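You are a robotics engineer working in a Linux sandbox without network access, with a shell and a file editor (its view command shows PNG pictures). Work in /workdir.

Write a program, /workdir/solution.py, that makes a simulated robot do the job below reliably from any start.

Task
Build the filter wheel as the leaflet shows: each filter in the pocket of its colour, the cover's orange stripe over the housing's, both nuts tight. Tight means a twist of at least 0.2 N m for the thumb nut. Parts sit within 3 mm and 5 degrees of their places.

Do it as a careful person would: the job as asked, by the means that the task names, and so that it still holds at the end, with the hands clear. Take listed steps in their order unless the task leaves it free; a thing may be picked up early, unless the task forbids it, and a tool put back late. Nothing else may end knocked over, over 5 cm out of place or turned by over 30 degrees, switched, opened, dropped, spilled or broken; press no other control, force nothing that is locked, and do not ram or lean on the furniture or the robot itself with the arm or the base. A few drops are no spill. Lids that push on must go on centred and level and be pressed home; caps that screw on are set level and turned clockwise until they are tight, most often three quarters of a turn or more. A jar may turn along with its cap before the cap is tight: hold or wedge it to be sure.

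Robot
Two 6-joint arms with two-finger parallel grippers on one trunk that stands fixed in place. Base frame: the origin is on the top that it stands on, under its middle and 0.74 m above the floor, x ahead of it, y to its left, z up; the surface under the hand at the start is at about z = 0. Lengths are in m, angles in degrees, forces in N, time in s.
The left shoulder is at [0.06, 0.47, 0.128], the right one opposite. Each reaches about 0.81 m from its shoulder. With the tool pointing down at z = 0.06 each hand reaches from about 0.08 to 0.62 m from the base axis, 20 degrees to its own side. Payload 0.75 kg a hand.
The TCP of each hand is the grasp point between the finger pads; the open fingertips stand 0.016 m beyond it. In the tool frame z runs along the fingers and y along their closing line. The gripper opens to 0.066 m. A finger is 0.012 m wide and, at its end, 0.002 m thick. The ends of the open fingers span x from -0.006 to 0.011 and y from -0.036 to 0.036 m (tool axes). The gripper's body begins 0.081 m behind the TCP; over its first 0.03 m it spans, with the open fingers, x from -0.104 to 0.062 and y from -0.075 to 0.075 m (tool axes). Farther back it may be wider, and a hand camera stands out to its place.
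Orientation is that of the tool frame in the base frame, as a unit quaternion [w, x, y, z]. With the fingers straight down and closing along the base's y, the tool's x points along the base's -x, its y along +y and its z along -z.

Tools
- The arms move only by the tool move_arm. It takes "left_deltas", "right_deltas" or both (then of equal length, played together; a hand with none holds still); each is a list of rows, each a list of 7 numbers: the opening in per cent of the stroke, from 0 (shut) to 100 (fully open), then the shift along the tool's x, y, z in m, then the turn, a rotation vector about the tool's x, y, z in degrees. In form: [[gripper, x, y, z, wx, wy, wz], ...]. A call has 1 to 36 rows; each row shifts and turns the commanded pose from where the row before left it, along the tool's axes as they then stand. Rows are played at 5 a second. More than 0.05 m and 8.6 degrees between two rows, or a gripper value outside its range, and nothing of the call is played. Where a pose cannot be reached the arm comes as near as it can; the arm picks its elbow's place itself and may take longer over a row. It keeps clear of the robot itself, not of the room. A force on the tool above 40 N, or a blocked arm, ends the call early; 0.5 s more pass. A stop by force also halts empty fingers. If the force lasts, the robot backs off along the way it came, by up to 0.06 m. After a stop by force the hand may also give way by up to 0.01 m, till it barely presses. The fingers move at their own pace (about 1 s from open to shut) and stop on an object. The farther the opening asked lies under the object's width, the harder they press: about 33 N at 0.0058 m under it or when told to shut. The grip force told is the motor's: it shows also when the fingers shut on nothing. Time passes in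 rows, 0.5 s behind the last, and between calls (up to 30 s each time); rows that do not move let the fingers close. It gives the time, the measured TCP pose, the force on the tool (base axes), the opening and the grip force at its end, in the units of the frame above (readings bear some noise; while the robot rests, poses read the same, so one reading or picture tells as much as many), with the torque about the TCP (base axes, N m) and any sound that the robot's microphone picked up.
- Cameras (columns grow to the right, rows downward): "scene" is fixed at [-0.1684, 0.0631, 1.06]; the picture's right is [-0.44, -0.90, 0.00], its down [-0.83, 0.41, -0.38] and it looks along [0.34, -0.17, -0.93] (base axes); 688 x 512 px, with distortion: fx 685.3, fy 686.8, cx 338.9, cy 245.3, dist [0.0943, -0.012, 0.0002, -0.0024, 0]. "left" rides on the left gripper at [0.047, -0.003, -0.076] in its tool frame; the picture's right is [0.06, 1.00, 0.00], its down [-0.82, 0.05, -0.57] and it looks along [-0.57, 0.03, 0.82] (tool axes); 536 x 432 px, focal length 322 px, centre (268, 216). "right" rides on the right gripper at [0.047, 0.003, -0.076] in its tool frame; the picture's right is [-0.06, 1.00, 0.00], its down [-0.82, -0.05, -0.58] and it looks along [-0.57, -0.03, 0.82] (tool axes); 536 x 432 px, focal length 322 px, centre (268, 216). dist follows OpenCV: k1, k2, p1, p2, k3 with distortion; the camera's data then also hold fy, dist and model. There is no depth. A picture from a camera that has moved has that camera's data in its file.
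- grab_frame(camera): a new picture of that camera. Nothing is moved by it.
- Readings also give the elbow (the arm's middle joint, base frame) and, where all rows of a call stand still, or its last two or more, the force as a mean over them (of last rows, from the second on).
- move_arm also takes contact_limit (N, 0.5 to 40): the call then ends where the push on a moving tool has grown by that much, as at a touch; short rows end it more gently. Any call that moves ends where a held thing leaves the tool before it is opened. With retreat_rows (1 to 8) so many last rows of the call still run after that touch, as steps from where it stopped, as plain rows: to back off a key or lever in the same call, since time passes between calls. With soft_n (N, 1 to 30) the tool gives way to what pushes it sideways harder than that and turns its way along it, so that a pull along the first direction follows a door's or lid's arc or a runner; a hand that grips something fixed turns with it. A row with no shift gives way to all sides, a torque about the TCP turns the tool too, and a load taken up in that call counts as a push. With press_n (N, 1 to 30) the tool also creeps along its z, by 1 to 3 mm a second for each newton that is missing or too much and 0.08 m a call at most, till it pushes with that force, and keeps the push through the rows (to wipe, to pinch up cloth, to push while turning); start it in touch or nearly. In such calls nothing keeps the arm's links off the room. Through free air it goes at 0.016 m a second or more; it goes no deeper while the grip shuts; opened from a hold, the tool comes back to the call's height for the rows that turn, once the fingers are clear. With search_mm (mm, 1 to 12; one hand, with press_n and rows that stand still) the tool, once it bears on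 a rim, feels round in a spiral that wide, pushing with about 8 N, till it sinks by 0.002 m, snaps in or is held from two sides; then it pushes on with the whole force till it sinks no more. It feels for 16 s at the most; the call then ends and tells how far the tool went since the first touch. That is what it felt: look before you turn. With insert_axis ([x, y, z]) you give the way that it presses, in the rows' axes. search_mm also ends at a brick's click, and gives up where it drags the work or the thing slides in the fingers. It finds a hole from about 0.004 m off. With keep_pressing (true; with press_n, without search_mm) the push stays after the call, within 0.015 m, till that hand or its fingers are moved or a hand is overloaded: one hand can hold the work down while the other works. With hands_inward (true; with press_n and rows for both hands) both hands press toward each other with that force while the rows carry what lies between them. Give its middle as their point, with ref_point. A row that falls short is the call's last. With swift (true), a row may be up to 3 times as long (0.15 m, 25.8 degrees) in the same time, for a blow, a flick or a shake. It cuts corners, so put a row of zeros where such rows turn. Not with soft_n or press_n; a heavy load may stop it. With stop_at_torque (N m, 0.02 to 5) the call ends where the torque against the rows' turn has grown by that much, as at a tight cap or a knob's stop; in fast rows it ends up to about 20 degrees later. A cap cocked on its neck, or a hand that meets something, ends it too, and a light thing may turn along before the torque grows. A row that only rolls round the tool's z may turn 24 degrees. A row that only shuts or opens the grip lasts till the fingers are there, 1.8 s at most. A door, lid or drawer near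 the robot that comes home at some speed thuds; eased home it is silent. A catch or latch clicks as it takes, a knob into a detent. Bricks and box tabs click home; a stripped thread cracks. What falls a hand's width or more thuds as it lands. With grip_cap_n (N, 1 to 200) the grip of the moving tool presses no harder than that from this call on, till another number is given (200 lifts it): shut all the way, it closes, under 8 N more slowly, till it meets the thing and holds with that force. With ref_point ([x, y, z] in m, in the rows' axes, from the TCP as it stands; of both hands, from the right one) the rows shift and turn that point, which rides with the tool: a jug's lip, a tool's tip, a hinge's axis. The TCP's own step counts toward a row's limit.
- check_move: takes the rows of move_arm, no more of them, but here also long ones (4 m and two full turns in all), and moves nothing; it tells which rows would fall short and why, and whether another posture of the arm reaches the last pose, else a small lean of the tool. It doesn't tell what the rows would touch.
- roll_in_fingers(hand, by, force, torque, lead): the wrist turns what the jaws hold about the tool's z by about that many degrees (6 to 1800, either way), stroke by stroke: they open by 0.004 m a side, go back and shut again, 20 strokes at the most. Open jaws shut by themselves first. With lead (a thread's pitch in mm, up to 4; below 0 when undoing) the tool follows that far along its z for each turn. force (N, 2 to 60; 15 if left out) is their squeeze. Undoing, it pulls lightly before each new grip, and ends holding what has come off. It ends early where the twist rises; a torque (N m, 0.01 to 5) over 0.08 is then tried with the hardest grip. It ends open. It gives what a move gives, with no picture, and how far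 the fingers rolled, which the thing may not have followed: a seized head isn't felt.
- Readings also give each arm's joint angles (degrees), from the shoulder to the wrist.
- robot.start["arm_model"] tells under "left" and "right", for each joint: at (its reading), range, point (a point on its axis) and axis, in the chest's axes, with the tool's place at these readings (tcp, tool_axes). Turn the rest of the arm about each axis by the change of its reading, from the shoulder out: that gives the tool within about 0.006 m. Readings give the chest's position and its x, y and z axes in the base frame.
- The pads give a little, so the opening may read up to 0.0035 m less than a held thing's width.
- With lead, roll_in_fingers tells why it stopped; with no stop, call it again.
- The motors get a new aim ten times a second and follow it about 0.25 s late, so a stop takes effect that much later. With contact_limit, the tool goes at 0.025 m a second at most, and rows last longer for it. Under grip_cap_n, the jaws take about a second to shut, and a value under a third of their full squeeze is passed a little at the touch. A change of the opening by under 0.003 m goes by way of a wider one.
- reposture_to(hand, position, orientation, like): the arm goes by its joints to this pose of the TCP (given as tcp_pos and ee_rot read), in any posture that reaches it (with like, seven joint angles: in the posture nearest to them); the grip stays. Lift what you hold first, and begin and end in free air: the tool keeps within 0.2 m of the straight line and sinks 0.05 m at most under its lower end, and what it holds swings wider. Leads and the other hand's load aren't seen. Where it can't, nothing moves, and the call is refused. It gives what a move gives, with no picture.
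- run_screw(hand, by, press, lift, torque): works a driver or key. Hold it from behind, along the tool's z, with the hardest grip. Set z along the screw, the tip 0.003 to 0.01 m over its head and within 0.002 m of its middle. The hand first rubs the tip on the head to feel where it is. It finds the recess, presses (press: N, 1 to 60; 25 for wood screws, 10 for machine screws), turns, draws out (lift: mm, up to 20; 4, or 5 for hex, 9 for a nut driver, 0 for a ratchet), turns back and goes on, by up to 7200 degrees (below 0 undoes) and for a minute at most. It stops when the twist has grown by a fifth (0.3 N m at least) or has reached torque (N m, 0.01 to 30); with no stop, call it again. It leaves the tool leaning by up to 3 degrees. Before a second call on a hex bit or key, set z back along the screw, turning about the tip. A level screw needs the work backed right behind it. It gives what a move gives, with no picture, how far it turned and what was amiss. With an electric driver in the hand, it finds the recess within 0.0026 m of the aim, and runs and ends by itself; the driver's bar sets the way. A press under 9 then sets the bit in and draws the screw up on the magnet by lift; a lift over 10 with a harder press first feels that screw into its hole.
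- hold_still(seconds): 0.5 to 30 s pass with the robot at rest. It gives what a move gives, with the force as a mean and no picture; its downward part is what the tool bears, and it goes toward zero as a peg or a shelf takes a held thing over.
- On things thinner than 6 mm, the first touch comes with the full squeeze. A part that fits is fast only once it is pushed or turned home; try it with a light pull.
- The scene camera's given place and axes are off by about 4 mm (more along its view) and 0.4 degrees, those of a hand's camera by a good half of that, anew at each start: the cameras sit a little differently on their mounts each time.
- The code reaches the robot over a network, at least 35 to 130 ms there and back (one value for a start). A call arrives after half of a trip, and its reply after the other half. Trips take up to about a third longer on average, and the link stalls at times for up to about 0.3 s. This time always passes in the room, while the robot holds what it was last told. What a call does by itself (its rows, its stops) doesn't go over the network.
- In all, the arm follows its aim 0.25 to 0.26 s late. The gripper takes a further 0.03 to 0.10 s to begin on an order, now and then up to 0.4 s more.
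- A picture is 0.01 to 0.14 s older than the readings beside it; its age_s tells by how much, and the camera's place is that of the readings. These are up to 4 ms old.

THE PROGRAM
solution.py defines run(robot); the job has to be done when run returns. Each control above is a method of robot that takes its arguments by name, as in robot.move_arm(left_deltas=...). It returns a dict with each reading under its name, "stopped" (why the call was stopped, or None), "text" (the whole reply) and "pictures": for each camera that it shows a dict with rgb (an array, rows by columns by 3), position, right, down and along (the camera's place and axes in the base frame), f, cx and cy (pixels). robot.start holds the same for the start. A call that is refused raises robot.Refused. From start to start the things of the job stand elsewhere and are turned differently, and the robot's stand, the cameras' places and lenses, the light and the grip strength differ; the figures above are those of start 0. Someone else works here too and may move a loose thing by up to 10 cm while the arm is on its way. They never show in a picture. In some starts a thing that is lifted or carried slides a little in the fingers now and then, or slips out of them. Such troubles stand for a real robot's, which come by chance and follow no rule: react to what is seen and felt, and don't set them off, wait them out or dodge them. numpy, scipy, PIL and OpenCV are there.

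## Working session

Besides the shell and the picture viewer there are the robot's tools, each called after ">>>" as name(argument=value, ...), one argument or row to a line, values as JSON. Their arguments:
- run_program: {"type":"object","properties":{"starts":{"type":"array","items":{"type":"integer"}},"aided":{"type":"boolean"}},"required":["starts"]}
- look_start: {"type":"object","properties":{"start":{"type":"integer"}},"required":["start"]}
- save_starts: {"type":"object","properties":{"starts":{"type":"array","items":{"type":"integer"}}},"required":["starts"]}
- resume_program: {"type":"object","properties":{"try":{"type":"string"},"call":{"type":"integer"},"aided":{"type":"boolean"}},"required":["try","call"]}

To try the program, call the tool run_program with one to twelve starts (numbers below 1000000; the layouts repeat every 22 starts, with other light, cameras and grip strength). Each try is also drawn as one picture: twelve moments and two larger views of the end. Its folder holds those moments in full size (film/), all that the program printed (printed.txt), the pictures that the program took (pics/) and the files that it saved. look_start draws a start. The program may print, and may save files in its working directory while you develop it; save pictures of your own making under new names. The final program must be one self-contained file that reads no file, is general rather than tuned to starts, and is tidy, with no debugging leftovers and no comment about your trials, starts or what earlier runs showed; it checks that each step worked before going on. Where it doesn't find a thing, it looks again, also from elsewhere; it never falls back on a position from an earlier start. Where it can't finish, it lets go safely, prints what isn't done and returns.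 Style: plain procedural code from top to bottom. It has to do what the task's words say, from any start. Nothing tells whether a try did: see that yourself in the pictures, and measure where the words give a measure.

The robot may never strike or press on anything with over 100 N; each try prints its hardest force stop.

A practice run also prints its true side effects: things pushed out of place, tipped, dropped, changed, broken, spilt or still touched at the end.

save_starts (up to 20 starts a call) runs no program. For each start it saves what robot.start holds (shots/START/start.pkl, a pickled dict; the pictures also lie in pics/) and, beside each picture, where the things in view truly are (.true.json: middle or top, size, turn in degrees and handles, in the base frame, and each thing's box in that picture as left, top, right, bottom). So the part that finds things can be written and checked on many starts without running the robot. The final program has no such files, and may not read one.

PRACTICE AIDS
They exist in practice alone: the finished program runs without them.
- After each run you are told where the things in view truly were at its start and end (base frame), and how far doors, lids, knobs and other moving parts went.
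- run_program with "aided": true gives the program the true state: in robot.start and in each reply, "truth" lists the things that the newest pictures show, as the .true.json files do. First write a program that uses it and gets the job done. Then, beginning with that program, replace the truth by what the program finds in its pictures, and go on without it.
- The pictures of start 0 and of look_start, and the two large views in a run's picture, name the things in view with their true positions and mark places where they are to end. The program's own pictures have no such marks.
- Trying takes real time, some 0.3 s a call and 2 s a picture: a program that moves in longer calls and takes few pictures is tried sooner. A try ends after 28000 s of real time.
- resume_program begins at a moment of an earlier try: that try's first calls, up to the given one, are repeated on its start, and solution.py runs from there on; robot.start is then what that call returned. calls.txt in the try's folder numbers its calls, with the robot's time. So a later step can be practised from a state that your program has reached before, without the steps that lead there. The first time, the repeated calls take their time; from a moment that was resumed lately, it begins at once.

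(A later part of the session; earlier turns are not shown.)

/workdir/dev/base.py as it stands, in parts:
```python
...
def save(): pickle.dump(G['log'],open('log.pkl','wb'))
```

>>> resume_program(
  try="040_start6601",
  call=64,
  aided=true,
)

```text
start 6601: the program ran to its end; ended at 187 s after 450 calls; force stops 0; side effects: none; picture: runs/043_start6601/film.png
truly, at the start (base frame, m): filter disc middle [0.32, 0.191, 0.012], turned -100.0 degrees; red filter middle [0.127, -0.357, 0.009], turned -92.0 degrees; yellow filter middle [0.32, -0.442, 0.009], turned -1.0 degrees; green filter middle [0.246, 0.323, 0.009], turned -158.0 degrees; blue filter middle [0.161, -0.208, 0.009], turned -87.0 degrees; purple filter middle [0.036, 0.191, 0.009], turned 64.0 degrees; clear cover middle [0.326, -0.265, 0.011], turned 6.0 degrees; thumb nut middle [0.168, 0.005, 0.008], turned 16.0 degrees; thumb nut middle [0.186, 0.053, 0.008], turned -4.0 degrees; leaflet middle [0.607, -0.014, 0.133], turned -78.0 degrees
truly, at the end (base frame, m): filter disc middle [0.275, -0.03, 0.023], turned -87.0 degrees; red filter middle [0.153, -0.417, 0.009], turned -85.0 degrees; yellow filter middle [0.32, -0.442, 0.009], turned -1.0 degrees; green filter middle [0.246, 0.323, 0.009], turned -158.0 degrees; blue filter middle [0.161, -0.208, 0.009], turned -87.0 degrees; purple filter middle [0.036, 0.191, 0.009], turned 64.0 degrees; clear cover middle [0.326, -0.265, 0.011], turned 6.0 degrees; thumb nut middle [0.168, 0.005, 0.008], turned 16.0 degrees; thumb nut middle [0.186, 0.053, 0.008], turned -4.0 degrees; ramp block middle [0.226, 0.835, 0.029], turned -90.0 degrees
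b 0 lean 25:   114  114  116  118  118  108
b 0 lean 40:   104  106  114  118  118  108
b 0 lean 55:    94  100  110  114  114  108
b 30 lean 25:   114  114  118  120  120   98
b 30 lean 40:   104  108  112  120  120   96
b 30 lean 55:    98  104  116  116  116  108
b 45 lean 25:   112  114  118  120  122  108
b 45 lean 40:   106  108  114  120  120   98
b 45 lean 55:   100  104  116  118  118  110
b 63 lean 25:   110  112  114  116  116  106
b 63 lean 40:   102  104  112  116  114  104
b 63 lean 55:    96  100  110  112  112  104
b 90 lean 25:   108  112  114  114  114  112
b 90 lean 40:   100  102  108  114  114  106
b 90 lean 55:    92   96  108  110  110  106
```

```bash
cd /workdir && cp solution_040.py solution.py && md5sum solution.py && for d in runs/040_*; do echo -n "$(basename $d) scene=$(ls $d/pics | grep -c 'scene.png') plans at: "; awk '{c=($4=="check_move"); if(c&&!p&&$2-last>12){printf "%d ", $2; n++} if(c)last=$2; p=c} END{print " n=" n}' $d/calls.txt; done; cat dev/nutsheet.py | head -30
```

```text
c9cad057ea72ba543f292ecbb587cb1f  solution.py
040_start5512 scene=2 plans at: 73 129 174 223 278 333 396 451 770  n=9
040_start5513 scene=2 plans at: 72 127 160 206 250 287 361 417 639  n=9
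040_start5514 scene=2 plans at: 74 120 161 219 260 315 386 463 704  n=9
040_start5515 scene=2 plans at: 72 126 169 218 267 310 379 419 623  n=9
040_start5516 scene=2 plans at: 73 134 168 208 256 315 380 418 463 658  n=10
040_start5517 scene=2 plans at: 72 121 164 207 254 301 359 443 685  n=9
040_start5518 scene=2 plans at: 72 118 154 200 251 297 364 408 593  n=9
040_start5519 scene=2 plans at: 73 117 151 193 238 269 303 353 393 606  n=10
040_start5520 scene=3 plans at: 69 113 149 192 233 282 308 365 421 611  n=10
040_start5521 scene=2 plans at: 72 127 177 215 262 297 354 409 445 641  n=10
040_start6601 scene=4 plans at: 73 120  n=2
040_start6610 scene=2 plans at: 71 131 176 209 255 306 352 406 620  n=9
import pickle, glob, re, sys, numpy as np, cv2
tiles = []
for d in sorted(sum((glob.glob(f'/workdir/runs/{p}*') for p in sys.argv[1:]), [])):
    ns = [int(m[1]) for m in re.finditer(r'\[(\d+)\] ## tighten', open(d + '/trace.txt').read())]
    f = open(d + '/log.pkl', 'rb'); L = [pickle.load(f) for _ in range(max(ns, default=0))]
    for n in ns:
        name, kw, r = next(x for x in L[:n][::-1] if x[0] == 'grab_frame')
        im = r['pictures'][kw['camera']]['rgb'][30:210, 178:358].copy()
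        cv2.putText(im, d.split('start')[-1], (3, 15), 0, 0.5, (255, 0, 0)); tiles.append(im)
tiles += [tiles[0] * 0] * (-len(tiles) % 6)
cv2.imwrite('/workdir/view/a.png', np.vstack([np.hstack(tiles[i:i + 6]) for i in range(0, len(tiles), 6)])[..., ::-1])
```

```bash
cd /workdir && cat > dev/strip.py <<'E'
import sys, glob
from PIL import Image, ImageDraw
W,H,N=134,108,12
rows=[]
for spec in sys.argv[1:]:
    run,a,b=spec.split(':'); d=glob.glob(f'/workdir/runs/{run}*')[0]
    times=[float(l.split()[1]) for l in open(d+'/calls.txt') if 'grab_frame' in l]
    fs=[f for f in sorted(glob.glob(d+'/pics/*.png')) if not f.split('/')[-1].startswith('000')]
    assert len(fs)==len(times),(len(fs),len(times))
    t=[]
    for f,s in zip(fs,times):
        if float(a)<=s<=float(b):
            im=Image.open(f).convert('RGB').resize((W,H)); ImageDraw.Draw(im).text((2,2),f'{run[-4:]} {s:.0f}',fill=(255,0,0)); t.append(im)
    rows+= [t[i:i+N] for i in range(0,len(t),N)]
s=Image.new('RGB',(W*N,H*len(rows)))
for j,r in enumerate(rows):
    for i,im in enumerate(r): s.paste(im,(W*i,H*j))
s.save('/workdir/view/a.png'); print(s.size)
E
python dev/strip.py 040_start5516:380:490 040_start5519:193:352 040_start5520:233:364 040_start5521:354:480 040_start5512:333:540
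```

```text
(1608, 1080)
```

View /workdir/view/a.png

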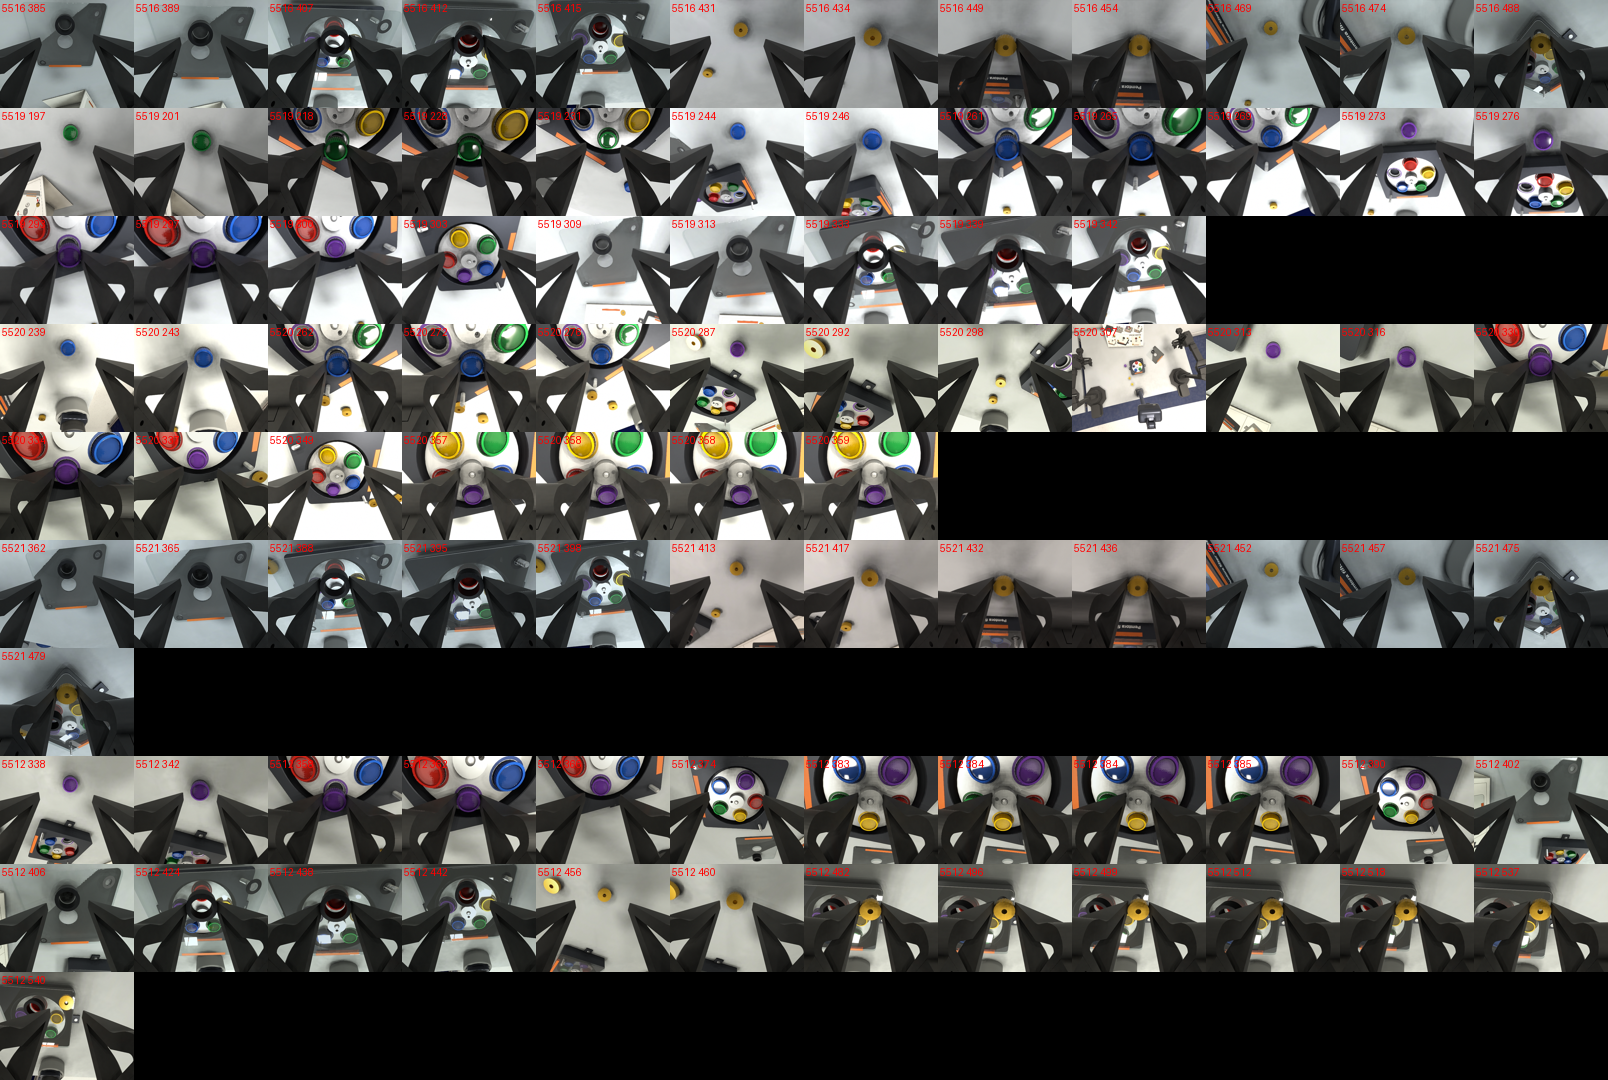

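>>> run_program(
  starts=[7700,14303,25906,37509,48012,150015,260018,370021,481124,592227,703330,814433],
  aided=false,
)

```text
start 7700: the program ran to its end; ended at 955 s after 454 calls; force stops 0; side effects: none; picture: runs/044_start7700/film.png
truly, at the start (base frame, m): filter disc middle [0.29, 0.213, 0.012], turned -83.0 degrees; red filter middle [0.338, -0.104, 0.009], turned 142.0 degrees; yellow filter middle [0.156, -0.155, 0.009], turned 135.0 degrees; green filter middle [0.092, 0.298, 0.009], turned -122.0 degrees; purple filter middle [0.087, 0.173, 0.009], turned 139.0 degrees; clear cover middle [0.263, -0.341, 0.011], turned 157.0 degrees; thumb nut middle [0.015, 0.09, 0.008], turned -22.0 degrees; thumb nut middle [0.145, 0.182, 0.008], turned -180.0 degrees; leaflet middle [0.523, -0.057, 0.133], turned -85.0 degrees
truly, at the end (base frame, m): filter disc middle [0.225, 0.02, 0.023], turned -92.0 degrees; red filter middle [0.267, 0.019, 0.023], turned 90.0 degrees; yellow filter middle [0.237, -0.02, 0.023], turned -9.0 degrees; green filter middle [0.191, -0.004, 0.023], turned 172.0 degrees; blue filter middle [0.192, 0.045, 0.023], turned 53.0 degrees; purple filter middle [0.239, 0.059, 0.023], turned -71.0 degrees; clear cover middle [0.225, 0.021, 0.043], turned -90.0 degrees; thumb nut middle [0.165, 0.08, 0.045], turned -145.0 degrees; thumb nut middle [0.285, -0.04, 0.045], turned 47.0 degrees; leaflet middle [0.523, -0.057, 0.133], turned -85.0 degrees
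The filter wheel is built.

start 14303: the program ran to its end; ended at 891 s after 469 calls; force stops 0; side effects: none; picture: runs/044_start14303/film.png
truly, at the start (base frame, m): filter disc middle [0.286, 0.16, 0.012], turned 73.0 degrees; red filter middle [0.089, -0.326, 0.009], turned 20.0 degrees; yellow filter middle [0.306, -0.196, 0.009], turned -100.0 degrees; green filter middle [0.199, 0.356, 0.009], turned -124.0 degrees; blue filter middle [0.12, -0.109, 0.009], turned 159.0 degrees; purple filter middle [0.065, 0.141, 0.009], turned -178.0 degrees; clear cover middle [0.342, -0.356, 0.011], turned -92.0 degrees; thumb nut middle [0.085, 0.048, 0.008], turned -108.0 degrees; thumb nut middle [0.223, 0.286, 0.008], turned 111.0 degrees; leaflet middle [0.571, -0.047, 0.133], turned -92.0 degrees
truly, at the end (base frame, m): filter disc middle [0.275, -0.03, 0.023], turned -90.0 degrees; red filter middle [0.317, -0.03, 0.023], turned -110.0 degrees; yellow filter middle [0.288, -0.069, 0.023], turned 136.0 degrees; green filter middle [0.241, -0.054, 0.023], turned 132.0 degrees; blue filter middle [0.241, -0.005, 0.023], turned -137.0 degrees; purple filter middle [0.288, 0.01, 0.023], turned -15.0 degrees; clear cover middle [0.274, -0.029, 0.043], turned -90.0 degrees; thumb nut middle [0.335, -0.09, 0.045], turned -35.0 degrees; thumb nut middle [0.215, 0.03, 0.045], turned 96.0 degrees
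The filter wheel is built.

start 25906: the program ran to its end; ended at 918 s after 446 calls; force stops 0; side effects: none; picture: runs/044_start25906/film.png
truly, at the start (base frame, m): filter disc middle [0.331, 0.17, 0.012], turned -76.0 degrees; red filter middle [0.149, -0.154, 0.009], turned 7.0 degrees; yellow filter middle [0.15, -0.332, 0.009], turned -167.0 degrees; green filter middle [0.402, 0.293, 0.009], turned -15.0 degrees; blue filter middle [0.097, -0.102, 0.009], turned -172.0 degrees; purple filter middle [0.179, 0.21, 0.009], turned 67.0 degrees; clear cover middle [0.318, -0.199, 0.011], turned -171.0 degrees; thumb nut middle [0.076, 0.26, 0.008], turned -14.0 degrees; leaflet middle [0.569, -0.058, 0.133], turned -105.0 degrees
truly, at the end (base frame, m): filter disc middle [0.225, 0.02, 0.023], turned -90.0 degrees; red filter middle [0.267, 0.019, 0.023], turned -62.0 degrees; yellow filter middle [0.238, -0.02, 0.023], turned 61.0 degrees; green filter middle [0.191, -0.004, 0.023], turned -130.0 degrees; blue filter middle [0.191, 0.044, 0.023], turned -109.0 degrees; purple filter middle [0.238, 0.059, 0.023], turned -151.0 degrees; clear cover middle [0.224, 0.021, 0.043], turned -90.0 degrees; thumb nut middle [0.165, 0.08, 0.045], turned 12.0 degrees; thumb nut middle [0.285, -0.04, 0.045], turned -105.0 degrees
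The filter wheel is built.

start 37509: the program ran to its end; ended at 931 s after 460 calls; force stops 0; side effects: none; picture: runs/044_start37509/film.png
truly, at the start (base frame, m): filter disc middle [0.07, 0.219, 0.012], turned 63.0 degrees; red filter middle [0.291, -0.446, 0.009], turned 136.0 degrees; yellow filter middle [0.101, -0.182, 0.009], turned 162.0 degrees; green filter middle [0.238, 0.365, 0.009], turned 119.0 degrees; blue filter middle [0.193, -0.144, 0.009], turned -39.0 degrees; purple filter middle [0.418, 0.312, 0.009], turned 53.0 degrees; clear cover middle [0.361, -0.302, 0.011], turned 32.0 degrees; thumb nut middle [0.332, 0.093, 0.008], turned -20.0 degrees; thumb nut middle [0.285, 0.227, 0.008], turned 56.0 degrees; leaflet middle [0.622, 0.066, 0.133], turned -87.0 degrees
truly, at the end (base frame, m): filter disc middle [0.275, -0.03, 0.023], turned -90.0 degrees; red filter middle [0.317, -0.03, 0.023], turned 127.0 degrees; yellow filter middle [0.288, -0.07, 0.023], turned 9.0 degrees; green filter middle [0.241, -0.054, 0.023], turned 6.0 degrees; blue filter middle [0.242, -0.005, 0.023], turned 29.0 degrees; purple filter middle [0.288, 0.01, 0.023], turned 145.0 degrees; clear cover middle [0.274, -0.03, 0.043], turned -90.0 degrees; thumb nut middle [0.215, 0.03, 0.045], turned -29.0 degrees; thumb nut middle [0.335, -0.09, 0.045], turned -4.0 degrees; ramp block middle [0.226, 0.835, 0.029], turned -90.0 degrees
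The filter wheel is built.

start 48012: the program ran to its end; ended at 921 s after 452 calls; force stops 0; side effects: none; picture: runs/044_start48012/film.png
truly, at the start (base frame, m): filter disc middle [0.3, 0.182, 0.012], turned -122.0 degrees; red filter middle [0.236, -0.341, 0.009], turned -40.0 degrees; yellow filter middle [0.055, -0.175, 0.009], turned -117.0 degrees; green filter middle [0.02, 0.099, 0.009], turned -169.0 degrees; blue filter middle [0.277, -0.272, 0.009], turned 140.0 degrees; purple filter middle [0.416, 0.007, 0.009], turned 156.0 degrees; clear cover middle [0.401, -0.192, 0.011], turned 0.0 degrees; thumb nut middle [0.082, 0.018, 0.008], turned -149.0 degrees; thumb nut middle [0.327, 0.309, 0.008], turned -37.0 degrees; leaflet middle [0.619, 0.066, 0.133], turned -93.0 degrees
truly, at the end (base frame, m): filter disc middle [0.275, 0.02, 0.023], turned -89.0 degrees; red filter middle [0.317, 0.021, 0.023], turned -79.0 degrees; yellow filter middle [0.289, -0.019, 0.023], turned 81.0 degrees; green filter middle [0.242, -0.005, 0.023], turned -5.0 degrees; blue filter middle [0.241, 0.044, 0.023], turned -116.0 degrees; purple filter middle [0.287, 0.06, 0.023], turned -70.0 degrees; clear cover middle [0.275, 0.021, 0.043], turned -90.0 degrees; thumb nut middle [0.215, 0.08, 0.045], turned 149.0 degrees; thumb nut middle [0.335, -0.04, 0.045], turned 29.0 degrees
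The filter wheel is built.

start 150015: the program ran to its end; ended at 865 s after 428 calls; force stops 0; side effects: none; picture: runs/044_start150015/film.png
truly, at the start (base frame, m): filter disc middle [0.318, 0.177, 0.012], turned -77.0 degrees; red filter middle [0.143, -0.096, 0.009], turned -15.0 degrees; yellow filter middle [0.136, -0.336, 0.009], turned 22.0 degrees; green filter middle [0.445, 0.265, 0.009], turned -90.0 degrees; blue filter middle [0.172, -0.18, 0.009], turned 41.0 degrees; purple filter middle [0.384, -0.031, 0.009], turned -116.0 degrees; clear cover middle [0.377, -0.234, 0.011], turned 105.0 degrees; thumb nut middle [0.304, 0.331, 0.008], turned -69.0 degrees; thumb nut middle [0.058, 0.15, 0.008], turned 47.0 degrees; leaflet middle [0.629, -0.06, 0.133], turned -86.0 degrees
truly, at the end (base frame, m): filter disc middle [0.275, -0.03, 0.023], turned -90.0 degrees; red filter middle [0.317, -0.03, 0.023], turned -96.0 degrees; yellow filter middle [0.288, -0.07, 0.023], turned -111.0 degrees; green filter middle [0.241, -0.054, 0.023], turned 152.0 degrees; blue filter middle [0.241, -0.005, 0.023], turned 116.0 degrees; purple filter middle [0.288, 0.01, 0.023], turned 145.0 degrees; clear cover middle [0.275, -0.029, 0.043], turned -90.0 degrees; thumb nut middle [0.215, 0.03, 0.045], turned -102.0 degrees; thumb nut middle [0.335, -0.09, 0.045], turned 169.0 degrees
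The filter wheel is built.

start 260018: the program ran to its end; ended at 874 s after 422 calls; force stops 0; side effects: none; picture: runs/044_start260018/film.png
truly, at the start (base frame, m): filter disc middle [0.29, 0.213, 0.012], turned -83.0 degrees; red filter middle [0.338, -0.104, 0.009], turned 142.0 degrees; yellow filter middle [0.156, -0.155, 0.009], turned 135.0 degrees; green filter middle [0.092, 0.298, 0.009], turned -122.0 degrees; blue filter middle [0.073, -0.139, 0.009], turned 7.0 degrees; purple filter middle [0.087, 0.173, 0.009], turned 139.0 degrees; clear cover middle [0.263, -0.341, 0.011], turned 157.0 degrees; thumb nut middle [0.015, 0.09, 0.008], turned -22.0 degrees; thumb nut middle [0.145, 0.182, 0.008], turned -180.0 degrees; leaflet middle [0.523, -0.057, 0.133], turned -85.0 degrees
truly, at the end (base frame, m): filter disc middle [0.225, 0.02, 0.023], turned -90.0 degrees; red filter middle [0.266, 0.02, 0.023], turned 91.0 degrees; yellow filter middle [0.238, -0.02, 0.023], turned -6.0 degrees; green filter middle [0.191, -0.005, 0.023], turned 173.0 degrees; blue filter middle [0.19, 0.044, 0.023], turned 45.0 degrees; purple filter middle [0.238, 0.06, 0.023], turned -66.0 degrees; clear cover middle [0.224, 0.021, 0.043], turned -90.0 degrees; thumb nut middle [0.165, 0.08, 0.045], turned -143.0 degrees; thumb nut middle [0.285, -0.04, 0.045], turned 47.0 degrees; leaflet middle [0.523, -0.057, 0.133], turned -85.0 degrees
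The filter wheel is built.

start 370021: the program ran to its end; ended at 875 s after 392 calls; force stops 0; side effects: none; picture: runs/044_start370021/film.png
truly, at the start (base frame, m): filter disc middle [0.287, 0.159, 0.012], turned 73.0 degrees; red filter middle [0.089, -0.326, 0.009], turned 20.0 degrees; yellow filter middle [0.306, -0.196, 0.009], turned -100.0 degrees; green filter middle [0.199, 0.356, 0.009], turned -124.0 degrees; blue filter middle [0.12, -0.109, 0.009], turned 159.0 degrees; purple filter middle [0.065, 0.141, 0.009], turned -178.0 degrees; clear cover middle [0.342, -0.356, 0.011], turned -92.0 degrees; thumb nut middle [0.085, 0.047, 0.008], turned -108.0 degrees; thumb nut middle [0.224, 0.286, 0.008], turned 111.0 degrees; leaflet middle [0.571, -0.048, 0.133], turned -92.0 degrees
truly, at the end (base frame, m): filter disc middle [0.275, -0.03, 0.023], turned -91.0 degrees; red filter middle [0.317, -0.031, 0.023], turned -65.0 degrees; yellow filter middle [0.287, -0.07, 0.023], turned 136.0 degrees; green filter middle [0.24, -0.054, 0.023], turned 130.0 degrees; blue filter middle [0.242, -0.005, 0.023], turned -137.0 degrees; purple filter middle [0.289, 0.009, 0.023], turned -7.0 degrees; clear cover middle [0.275, -0.029, 0.043], turned -90.0 degrees; thumb nut middle [0.335, -0.09, 0.045], turned -30.0 degrees; thumb nut middle [0.215, 0.03, 0.045], turned 105.0 degrees; ramp block middle [0.226, 0.835, 0.029], turned -90.0 degrees
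The filter wheel is built.

start 481124: the program ran to its end; ended at 772 s after 372 calls; force stops 0; side effects: none; picture: runs/044_start481124/film.png
truly, at the start (base frame, m): filter disc middle [0.342, 0.145, 0.012], turned 15.0 degrees; red filter middle [0.177, -0.364, 0.009], turned 162.0 degrees; yellow filter middle [0.093, -0.072, 0.009], turned -93.0 degrees; green filter middle [0.09, 0.2, 0.009], turned -19.0 degrees; blue filter middle [0.354, -0.145, 0.009], turned -93.0 degrees; purple filter middle [0.473, 0.259, 0.009], turned -63.0 degrees; clear cover middle [0.315, -0.316, 0.011], turned -163.0 degrees; thumb nut middle [0.155, 0.316, 0.008], turned -149.0 degrees; thumb nut middle [0.155, -0.066, 0.008], turned -156.0 degrees; leaflet middle [0.6, -0.069, 0.133], turned -90.0 degrees
truly, at the end (base frame, m): filter disc middle [0.275, -0.03, 0.023], turned -89.0 degrees; red filter middle [0.317, -0.029, 0.023], turned 122.0 degrees; yellow filter middle [0.289, -0.069, 0.023], turned 115.0 degrees; green filter middle [0.242, -0.055, 0.023], turned -82.0 degrees; blue filter middle [0.241, -0.006, 0.023], turned -18.0 degrees; purple filter middle [0.287, 0.01, 0.023], turned 41.0 degrees; clear cover middle [0.275, -0.029, 0.043], turned -90.0 degrees; thumb nut middle [0.215, 0.03, 0.045], turned -152.0 degrees; thumb nut middle [0.335, -0.09, 0.045], turned -64.0 degrees
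The filter wheel is built.

start 592227: the program ran to its end; ended at 897 s after 468 calls; force stops 0; side effects: none; picture: runs/044_start592227/film.png
truly, at the start (base frame, m): filter disc middle [0.334, 0.16, 0.012], turned -162.0 degrees; red filter middle [0.188, -0.427, 0.009], turned -179.0 degrees; yellow filter middle [0.134, -0.363, 0.009], turned 51.0 degrees; green filter middle [0.195, 0.214, 0.009], turned -163.0 degrees; blue filter middle [0.064, -0.186, 0.009], turned -83.0 degrees; purple filter middle [0.224, 0.28, 0.009], turned 24.0 degrees; clear cover middle [0.322, -0.226, 0.011], turned -30.0 degrees; thumb nut middle [0.334, 0.321, 0.008], turned -26.0 degrees; thumb nut middle [0.278, 0.287, 0.008], turned -177.0 degrees; leaflet middle [0.613, -0.043, 0.133], turned -83.0 degrees
truly, at the end (base frame, m): filter disc middle [0.275, -0.03, 0.023], turned -89.0 degrees; red filter middle [0.317, -0.029, 0.023], turned 163.0 degrees; yellow filter middle [0.288, -0.069, 0.023], turned 81.0 degrees; green filter middle [0.241, -0.055, 0.023], turned 113.0 degrees; blue filter middle [0.24, -0.006, 0.023], turned -28.0 degrees; purple filter middle [0.287, 0.01, 0.023], turned 147.0 degrees; clear cover middle [0.274, -0.029, 0.043], turned -90.0 degrees; thumb nut middle [0.335, -0.09, 0.045], turned 33.0 degrees; thumb nut middle [0.215, 0.03, 0.045], turned 160.0 degrees
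The filter wheel is built.

start 703330: the program ran to its end; ended at 799 s after 383 calls; force stops 0; side effects: none; picture: runs/044_start703330/film.png
truly, at the start (base frame, m): filter disc middle [0.331, 0.17, 0.012], turned -76.0 degrees; red filter middle [0.149, -0.154, 0.009], turned 7.0 degrees; yellow filter middle [0.15, -0.332, 0.009], turned -167.0 degrees; green filter middle [0.402, 0.293, 0.009], turned -15.0 degrees; blue filter middle [0.097, -0.102, 0.009], turned -172.0 degrees; purple filter middle [0.179, 0.21, 0.009], turned 67.0 degrees; clear cover middle [0.318, -0.199, 0.011], turned -171.0 degrees; thumb nut middle [0.076, 0.26, 0.008], turned -14.0 degrees; thumb nut middle [0.162, 0.298, 0.008], turned 34.0 degrees; leaflet middle [0.569, -0.058, 0.133], turned -105.0 degrees
truly, at the end (base frame, m): filter disc middle [0.225, 0.02, 0.023], turned -90.0 degrees; red filter middle [0.267, 0.02, 0.023], turned -63.0 degrees; yellow filter middle [0.238, -0.019, 0.023], turned 63.0 degrees; green filter middle [0.191, -0.004, 0.023], turned -134.0 degrees; blue filter middle [0.192, 0.045, 0.023], turned -107.0 degrees; purple filter middle [0.238, 0.06, 0.023], turned -150.0 degrees; clear cover middle [0.224, 0.021, 0.043], turned -90.0 degrees; thumb nut middle [0.165, 0.08, 0.045], turned 15.0 degrees; thumb nut middle [0.285, -0.04, 0.045], turned -107.0 degrees
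The filter wheel is built.

start 814433: the program ran to its end; ended at 761 s after 354 calls; force stops 0; side effects: none; picture: runs/044_start814433/film.png
truly, at the start (base frame, m): filter disc middle [0.34, 0.188, 0.012], turned 112.0 degrees; red filter middle [0.107, -0.27, 0.009], turned -3.0 degrees; yellow filter middle [0.226, -0.147, 0.009], turned -90.0 degrees; green filter middle [0.178, 0.181, 0.009], turned -97.0 degrees; blue filter middle [0.172, -0.295, 0.009], turned 154.0 degrees; purple filter middle [0.123, 0.262, 0.009], turned 9.0 degrees; clear cover middle [0.374, -0.26, 0.011], turned 165.0 degrees; thumb nut middle [0.105, -0.009, 0.008], turned 130.0 degrees; thumb nut middle [0.109, 0.068, 0.008], turned -154.0 degrees; leaflet middle [0.619, 0.061, 0.133], turned -88.0 degrees
truly, at the end (base frame, m): filter disc middle [0.275, -0.03, 0.023], turned -90.0 degrees; red filter middle [0.317, -0.03, 0.023], turned -83.0 degrees; yellow filter middle [0.288, -0.069, 0.023], turned 136.0 degrees; green filter middle [0.241, -0.054, 0.023], turned -172.0 degrees; blue filter middle [0.241, -0.005, 0.023], turned -123.0 degrees; purple filter middle [0.288, 0.01, 0.023], turned 151.0 degrees; clear cover middle [0.274, -0.03, 0.043], turned -90.0 degrees; thumb nut middle [0.215, 0.03, 0.045], turned 78.0 degrees; thumb nut middle [0.335, -0.09, 0.045], turned -129.0 degrees
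The filter wheel is built.
```

```bash
cd /workdir && for d in runs/044_*; do echo -n "$(basename $d) scene=$(ls $d/pics | grep -c 'scene.png') pics=$(ls $d/pics | grep -c png) plans at: "; awk '{c=($4=="check_move"); if(c&&!p&&$2-last>8){printf "%d ", $2; n++} if(c)last=$2; p=c} END{print " n=" n}' $d/calls.txt; done; python - <<'E'
import glob
from PIL import Image, ImageDraw
ds=sorted(glob.glob('/workdir/runs/044_*'))
s=Image.new('RGB',(6*240,2*194))
for i,d in enumerate(ds):
    f=[f for f in sorted(glob.glob(d+'/pics/*.png'))][-1]
    im=Image.open(f).convert('RGB').resize((240,194)); ImageDraw.Draw(im).text((2,2),d.split('start')[-1],fill=(255,0,0)); s.paste(im,(240*(i%6),194*(i//6)))
s.save('/workdir/view/e.png')
E
```

```text
044_start14303 scene=2 pics=70 plans at: 72 135 145 156 194 225 273 311 375 415 626  n=11
044_start150015 scene=4 pics=74 plans at: 87 137 170 228 282 314 372 421 463 662  n=10
044_start25906 scene=2 pics=67 plans at: 73 123 165 224 274 313 397 452 707  n=9
044_start260018 scene=2 pics=67 plans at: 73 129 163 214 255 302 375 435 658  n=9
044_start370021 scene=3 pics=71 plans at: 73 179 218 253 299 341 398 439 659  n=9
044_start37509 scene=3 pics=80 plans at: 72 170 205 240 289 330 392 447 471 510 713  n=11
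044_start48012 scene=2 pics=64 plans at: 72 113 156 212 259 300 349 421 465 682  n=10
044_start481124 scene=2 pics=60 plans at: 73 114 152 198 246 291 341 378 573  n=9
044_start592227 scene=2 pics=75 plans at: 72 111 128 158 173 217 261 300 369 435 474 699  n=12
044_start703330 scene=2 pics=67 plans at: 72 110 144 187 223 268 332 376 599  n=9
044_start7700 scene=4 pics=74 plans at: 87 129 158 205 325 367 424 475 729  n=9
044_start814433 scene=2 pics=60 plans at: 73 121 155 193 232 271 324 364 572  n=9
```

View /workdir/view/e.png

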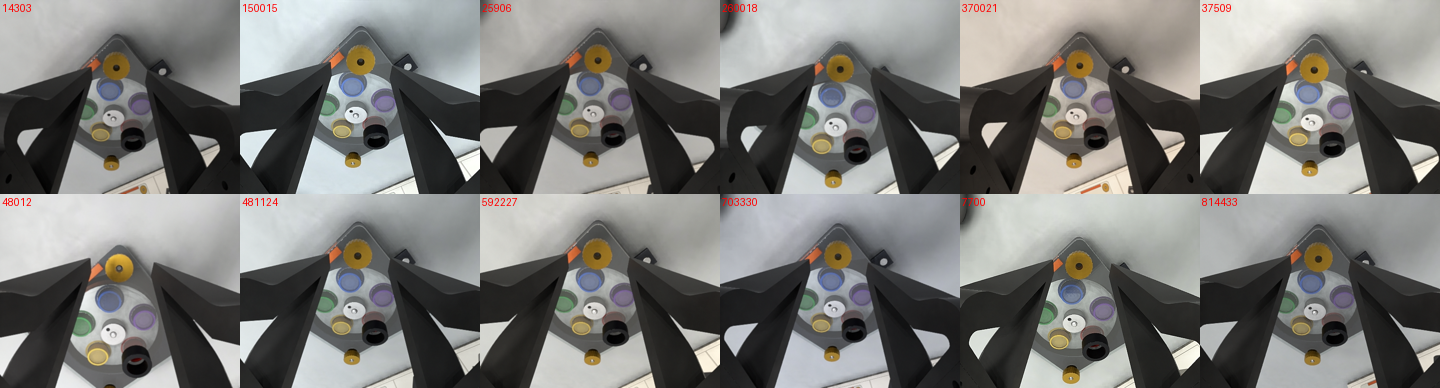

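```bash
cd /workdir && python dev/strip.py 044_start14303:135:192 044_start370021:73:178 044_start37509:72:169 044_start37509:447:512 044_start592227:111:216 044_start7700:205:324
```

```text
(1608, 1080)
```

View /workdir/view/a.png

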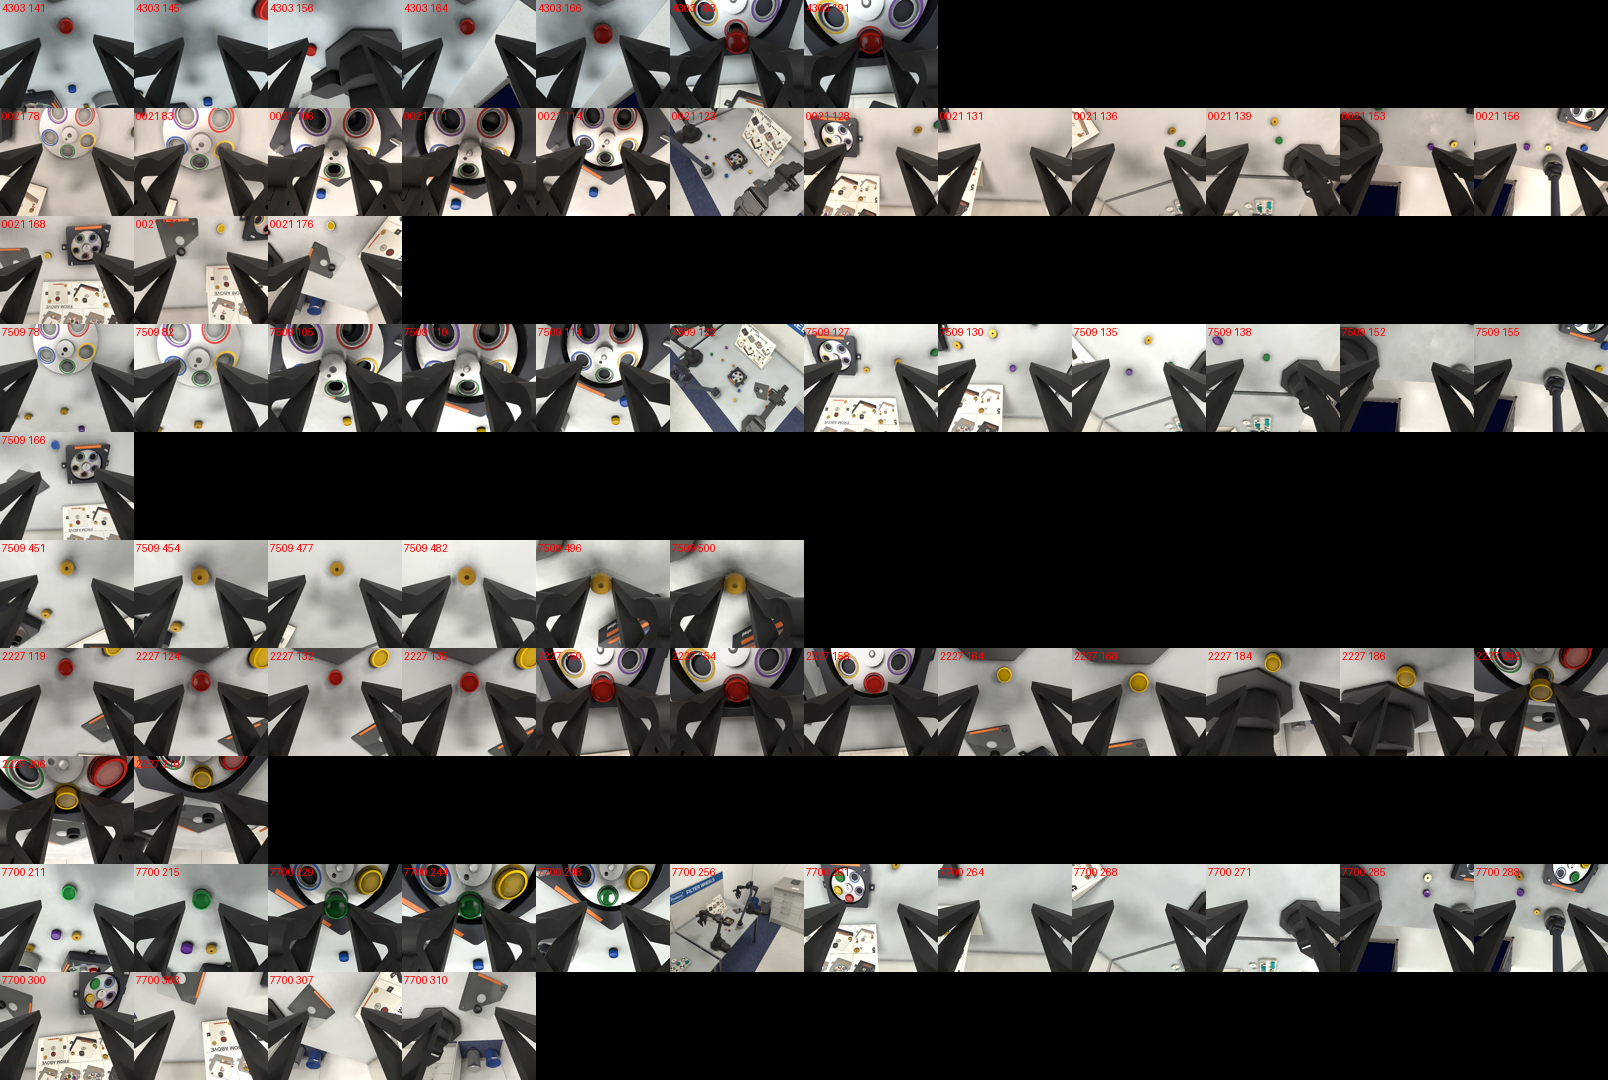

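```bash
cd /workdir && awk '$2>446 && $2<480' runs/044_start37509/calls.txt | awk '{printf "%s:%s:%s ", $1,$2,substr($4,1,1)}'; echo; md5sum solution.py runs/044_start7700/solution.py runs/040_start5512/solution.py; grep -n -E "open\(|pickle|truth|print\(|import " solution.py | grep -v "wide_open\|_opening("
```

```text
223:446.9:m 224:447.0:c 225:447.1:c 226:450.7:m 227:450.8:g 228:454.1:m 229:454.2:g 230:456.2:m 231:457.9:m 232:459.7:m 233:461.7:m 234:463.1:m 235:464.7:m 236:466.6:m 237:468.4:m 238:471.6:c 239:471.7:c 240:476.5:m 241:476.6:g 
c9cad057ea72ba543f292ecbb587cb1f  solution.py
c9cad057ea72ba543f292ecbb587cb1f  runs/044_start7700/solution.py
c9cad057ea72ba543f292ecbb587cb1f  runs/040_start5512/solution.py
6:from functools import partial
7:from itertools import product
8:from types import SimpleNamespace
10:import cv2
11:import numpy as np
1557:        print("The filter wheel is built.")
1559:        print(f"Not finished: {trouble}. Not yet in place: {', '.join(job.wanted) or 'nothing'}.")
```

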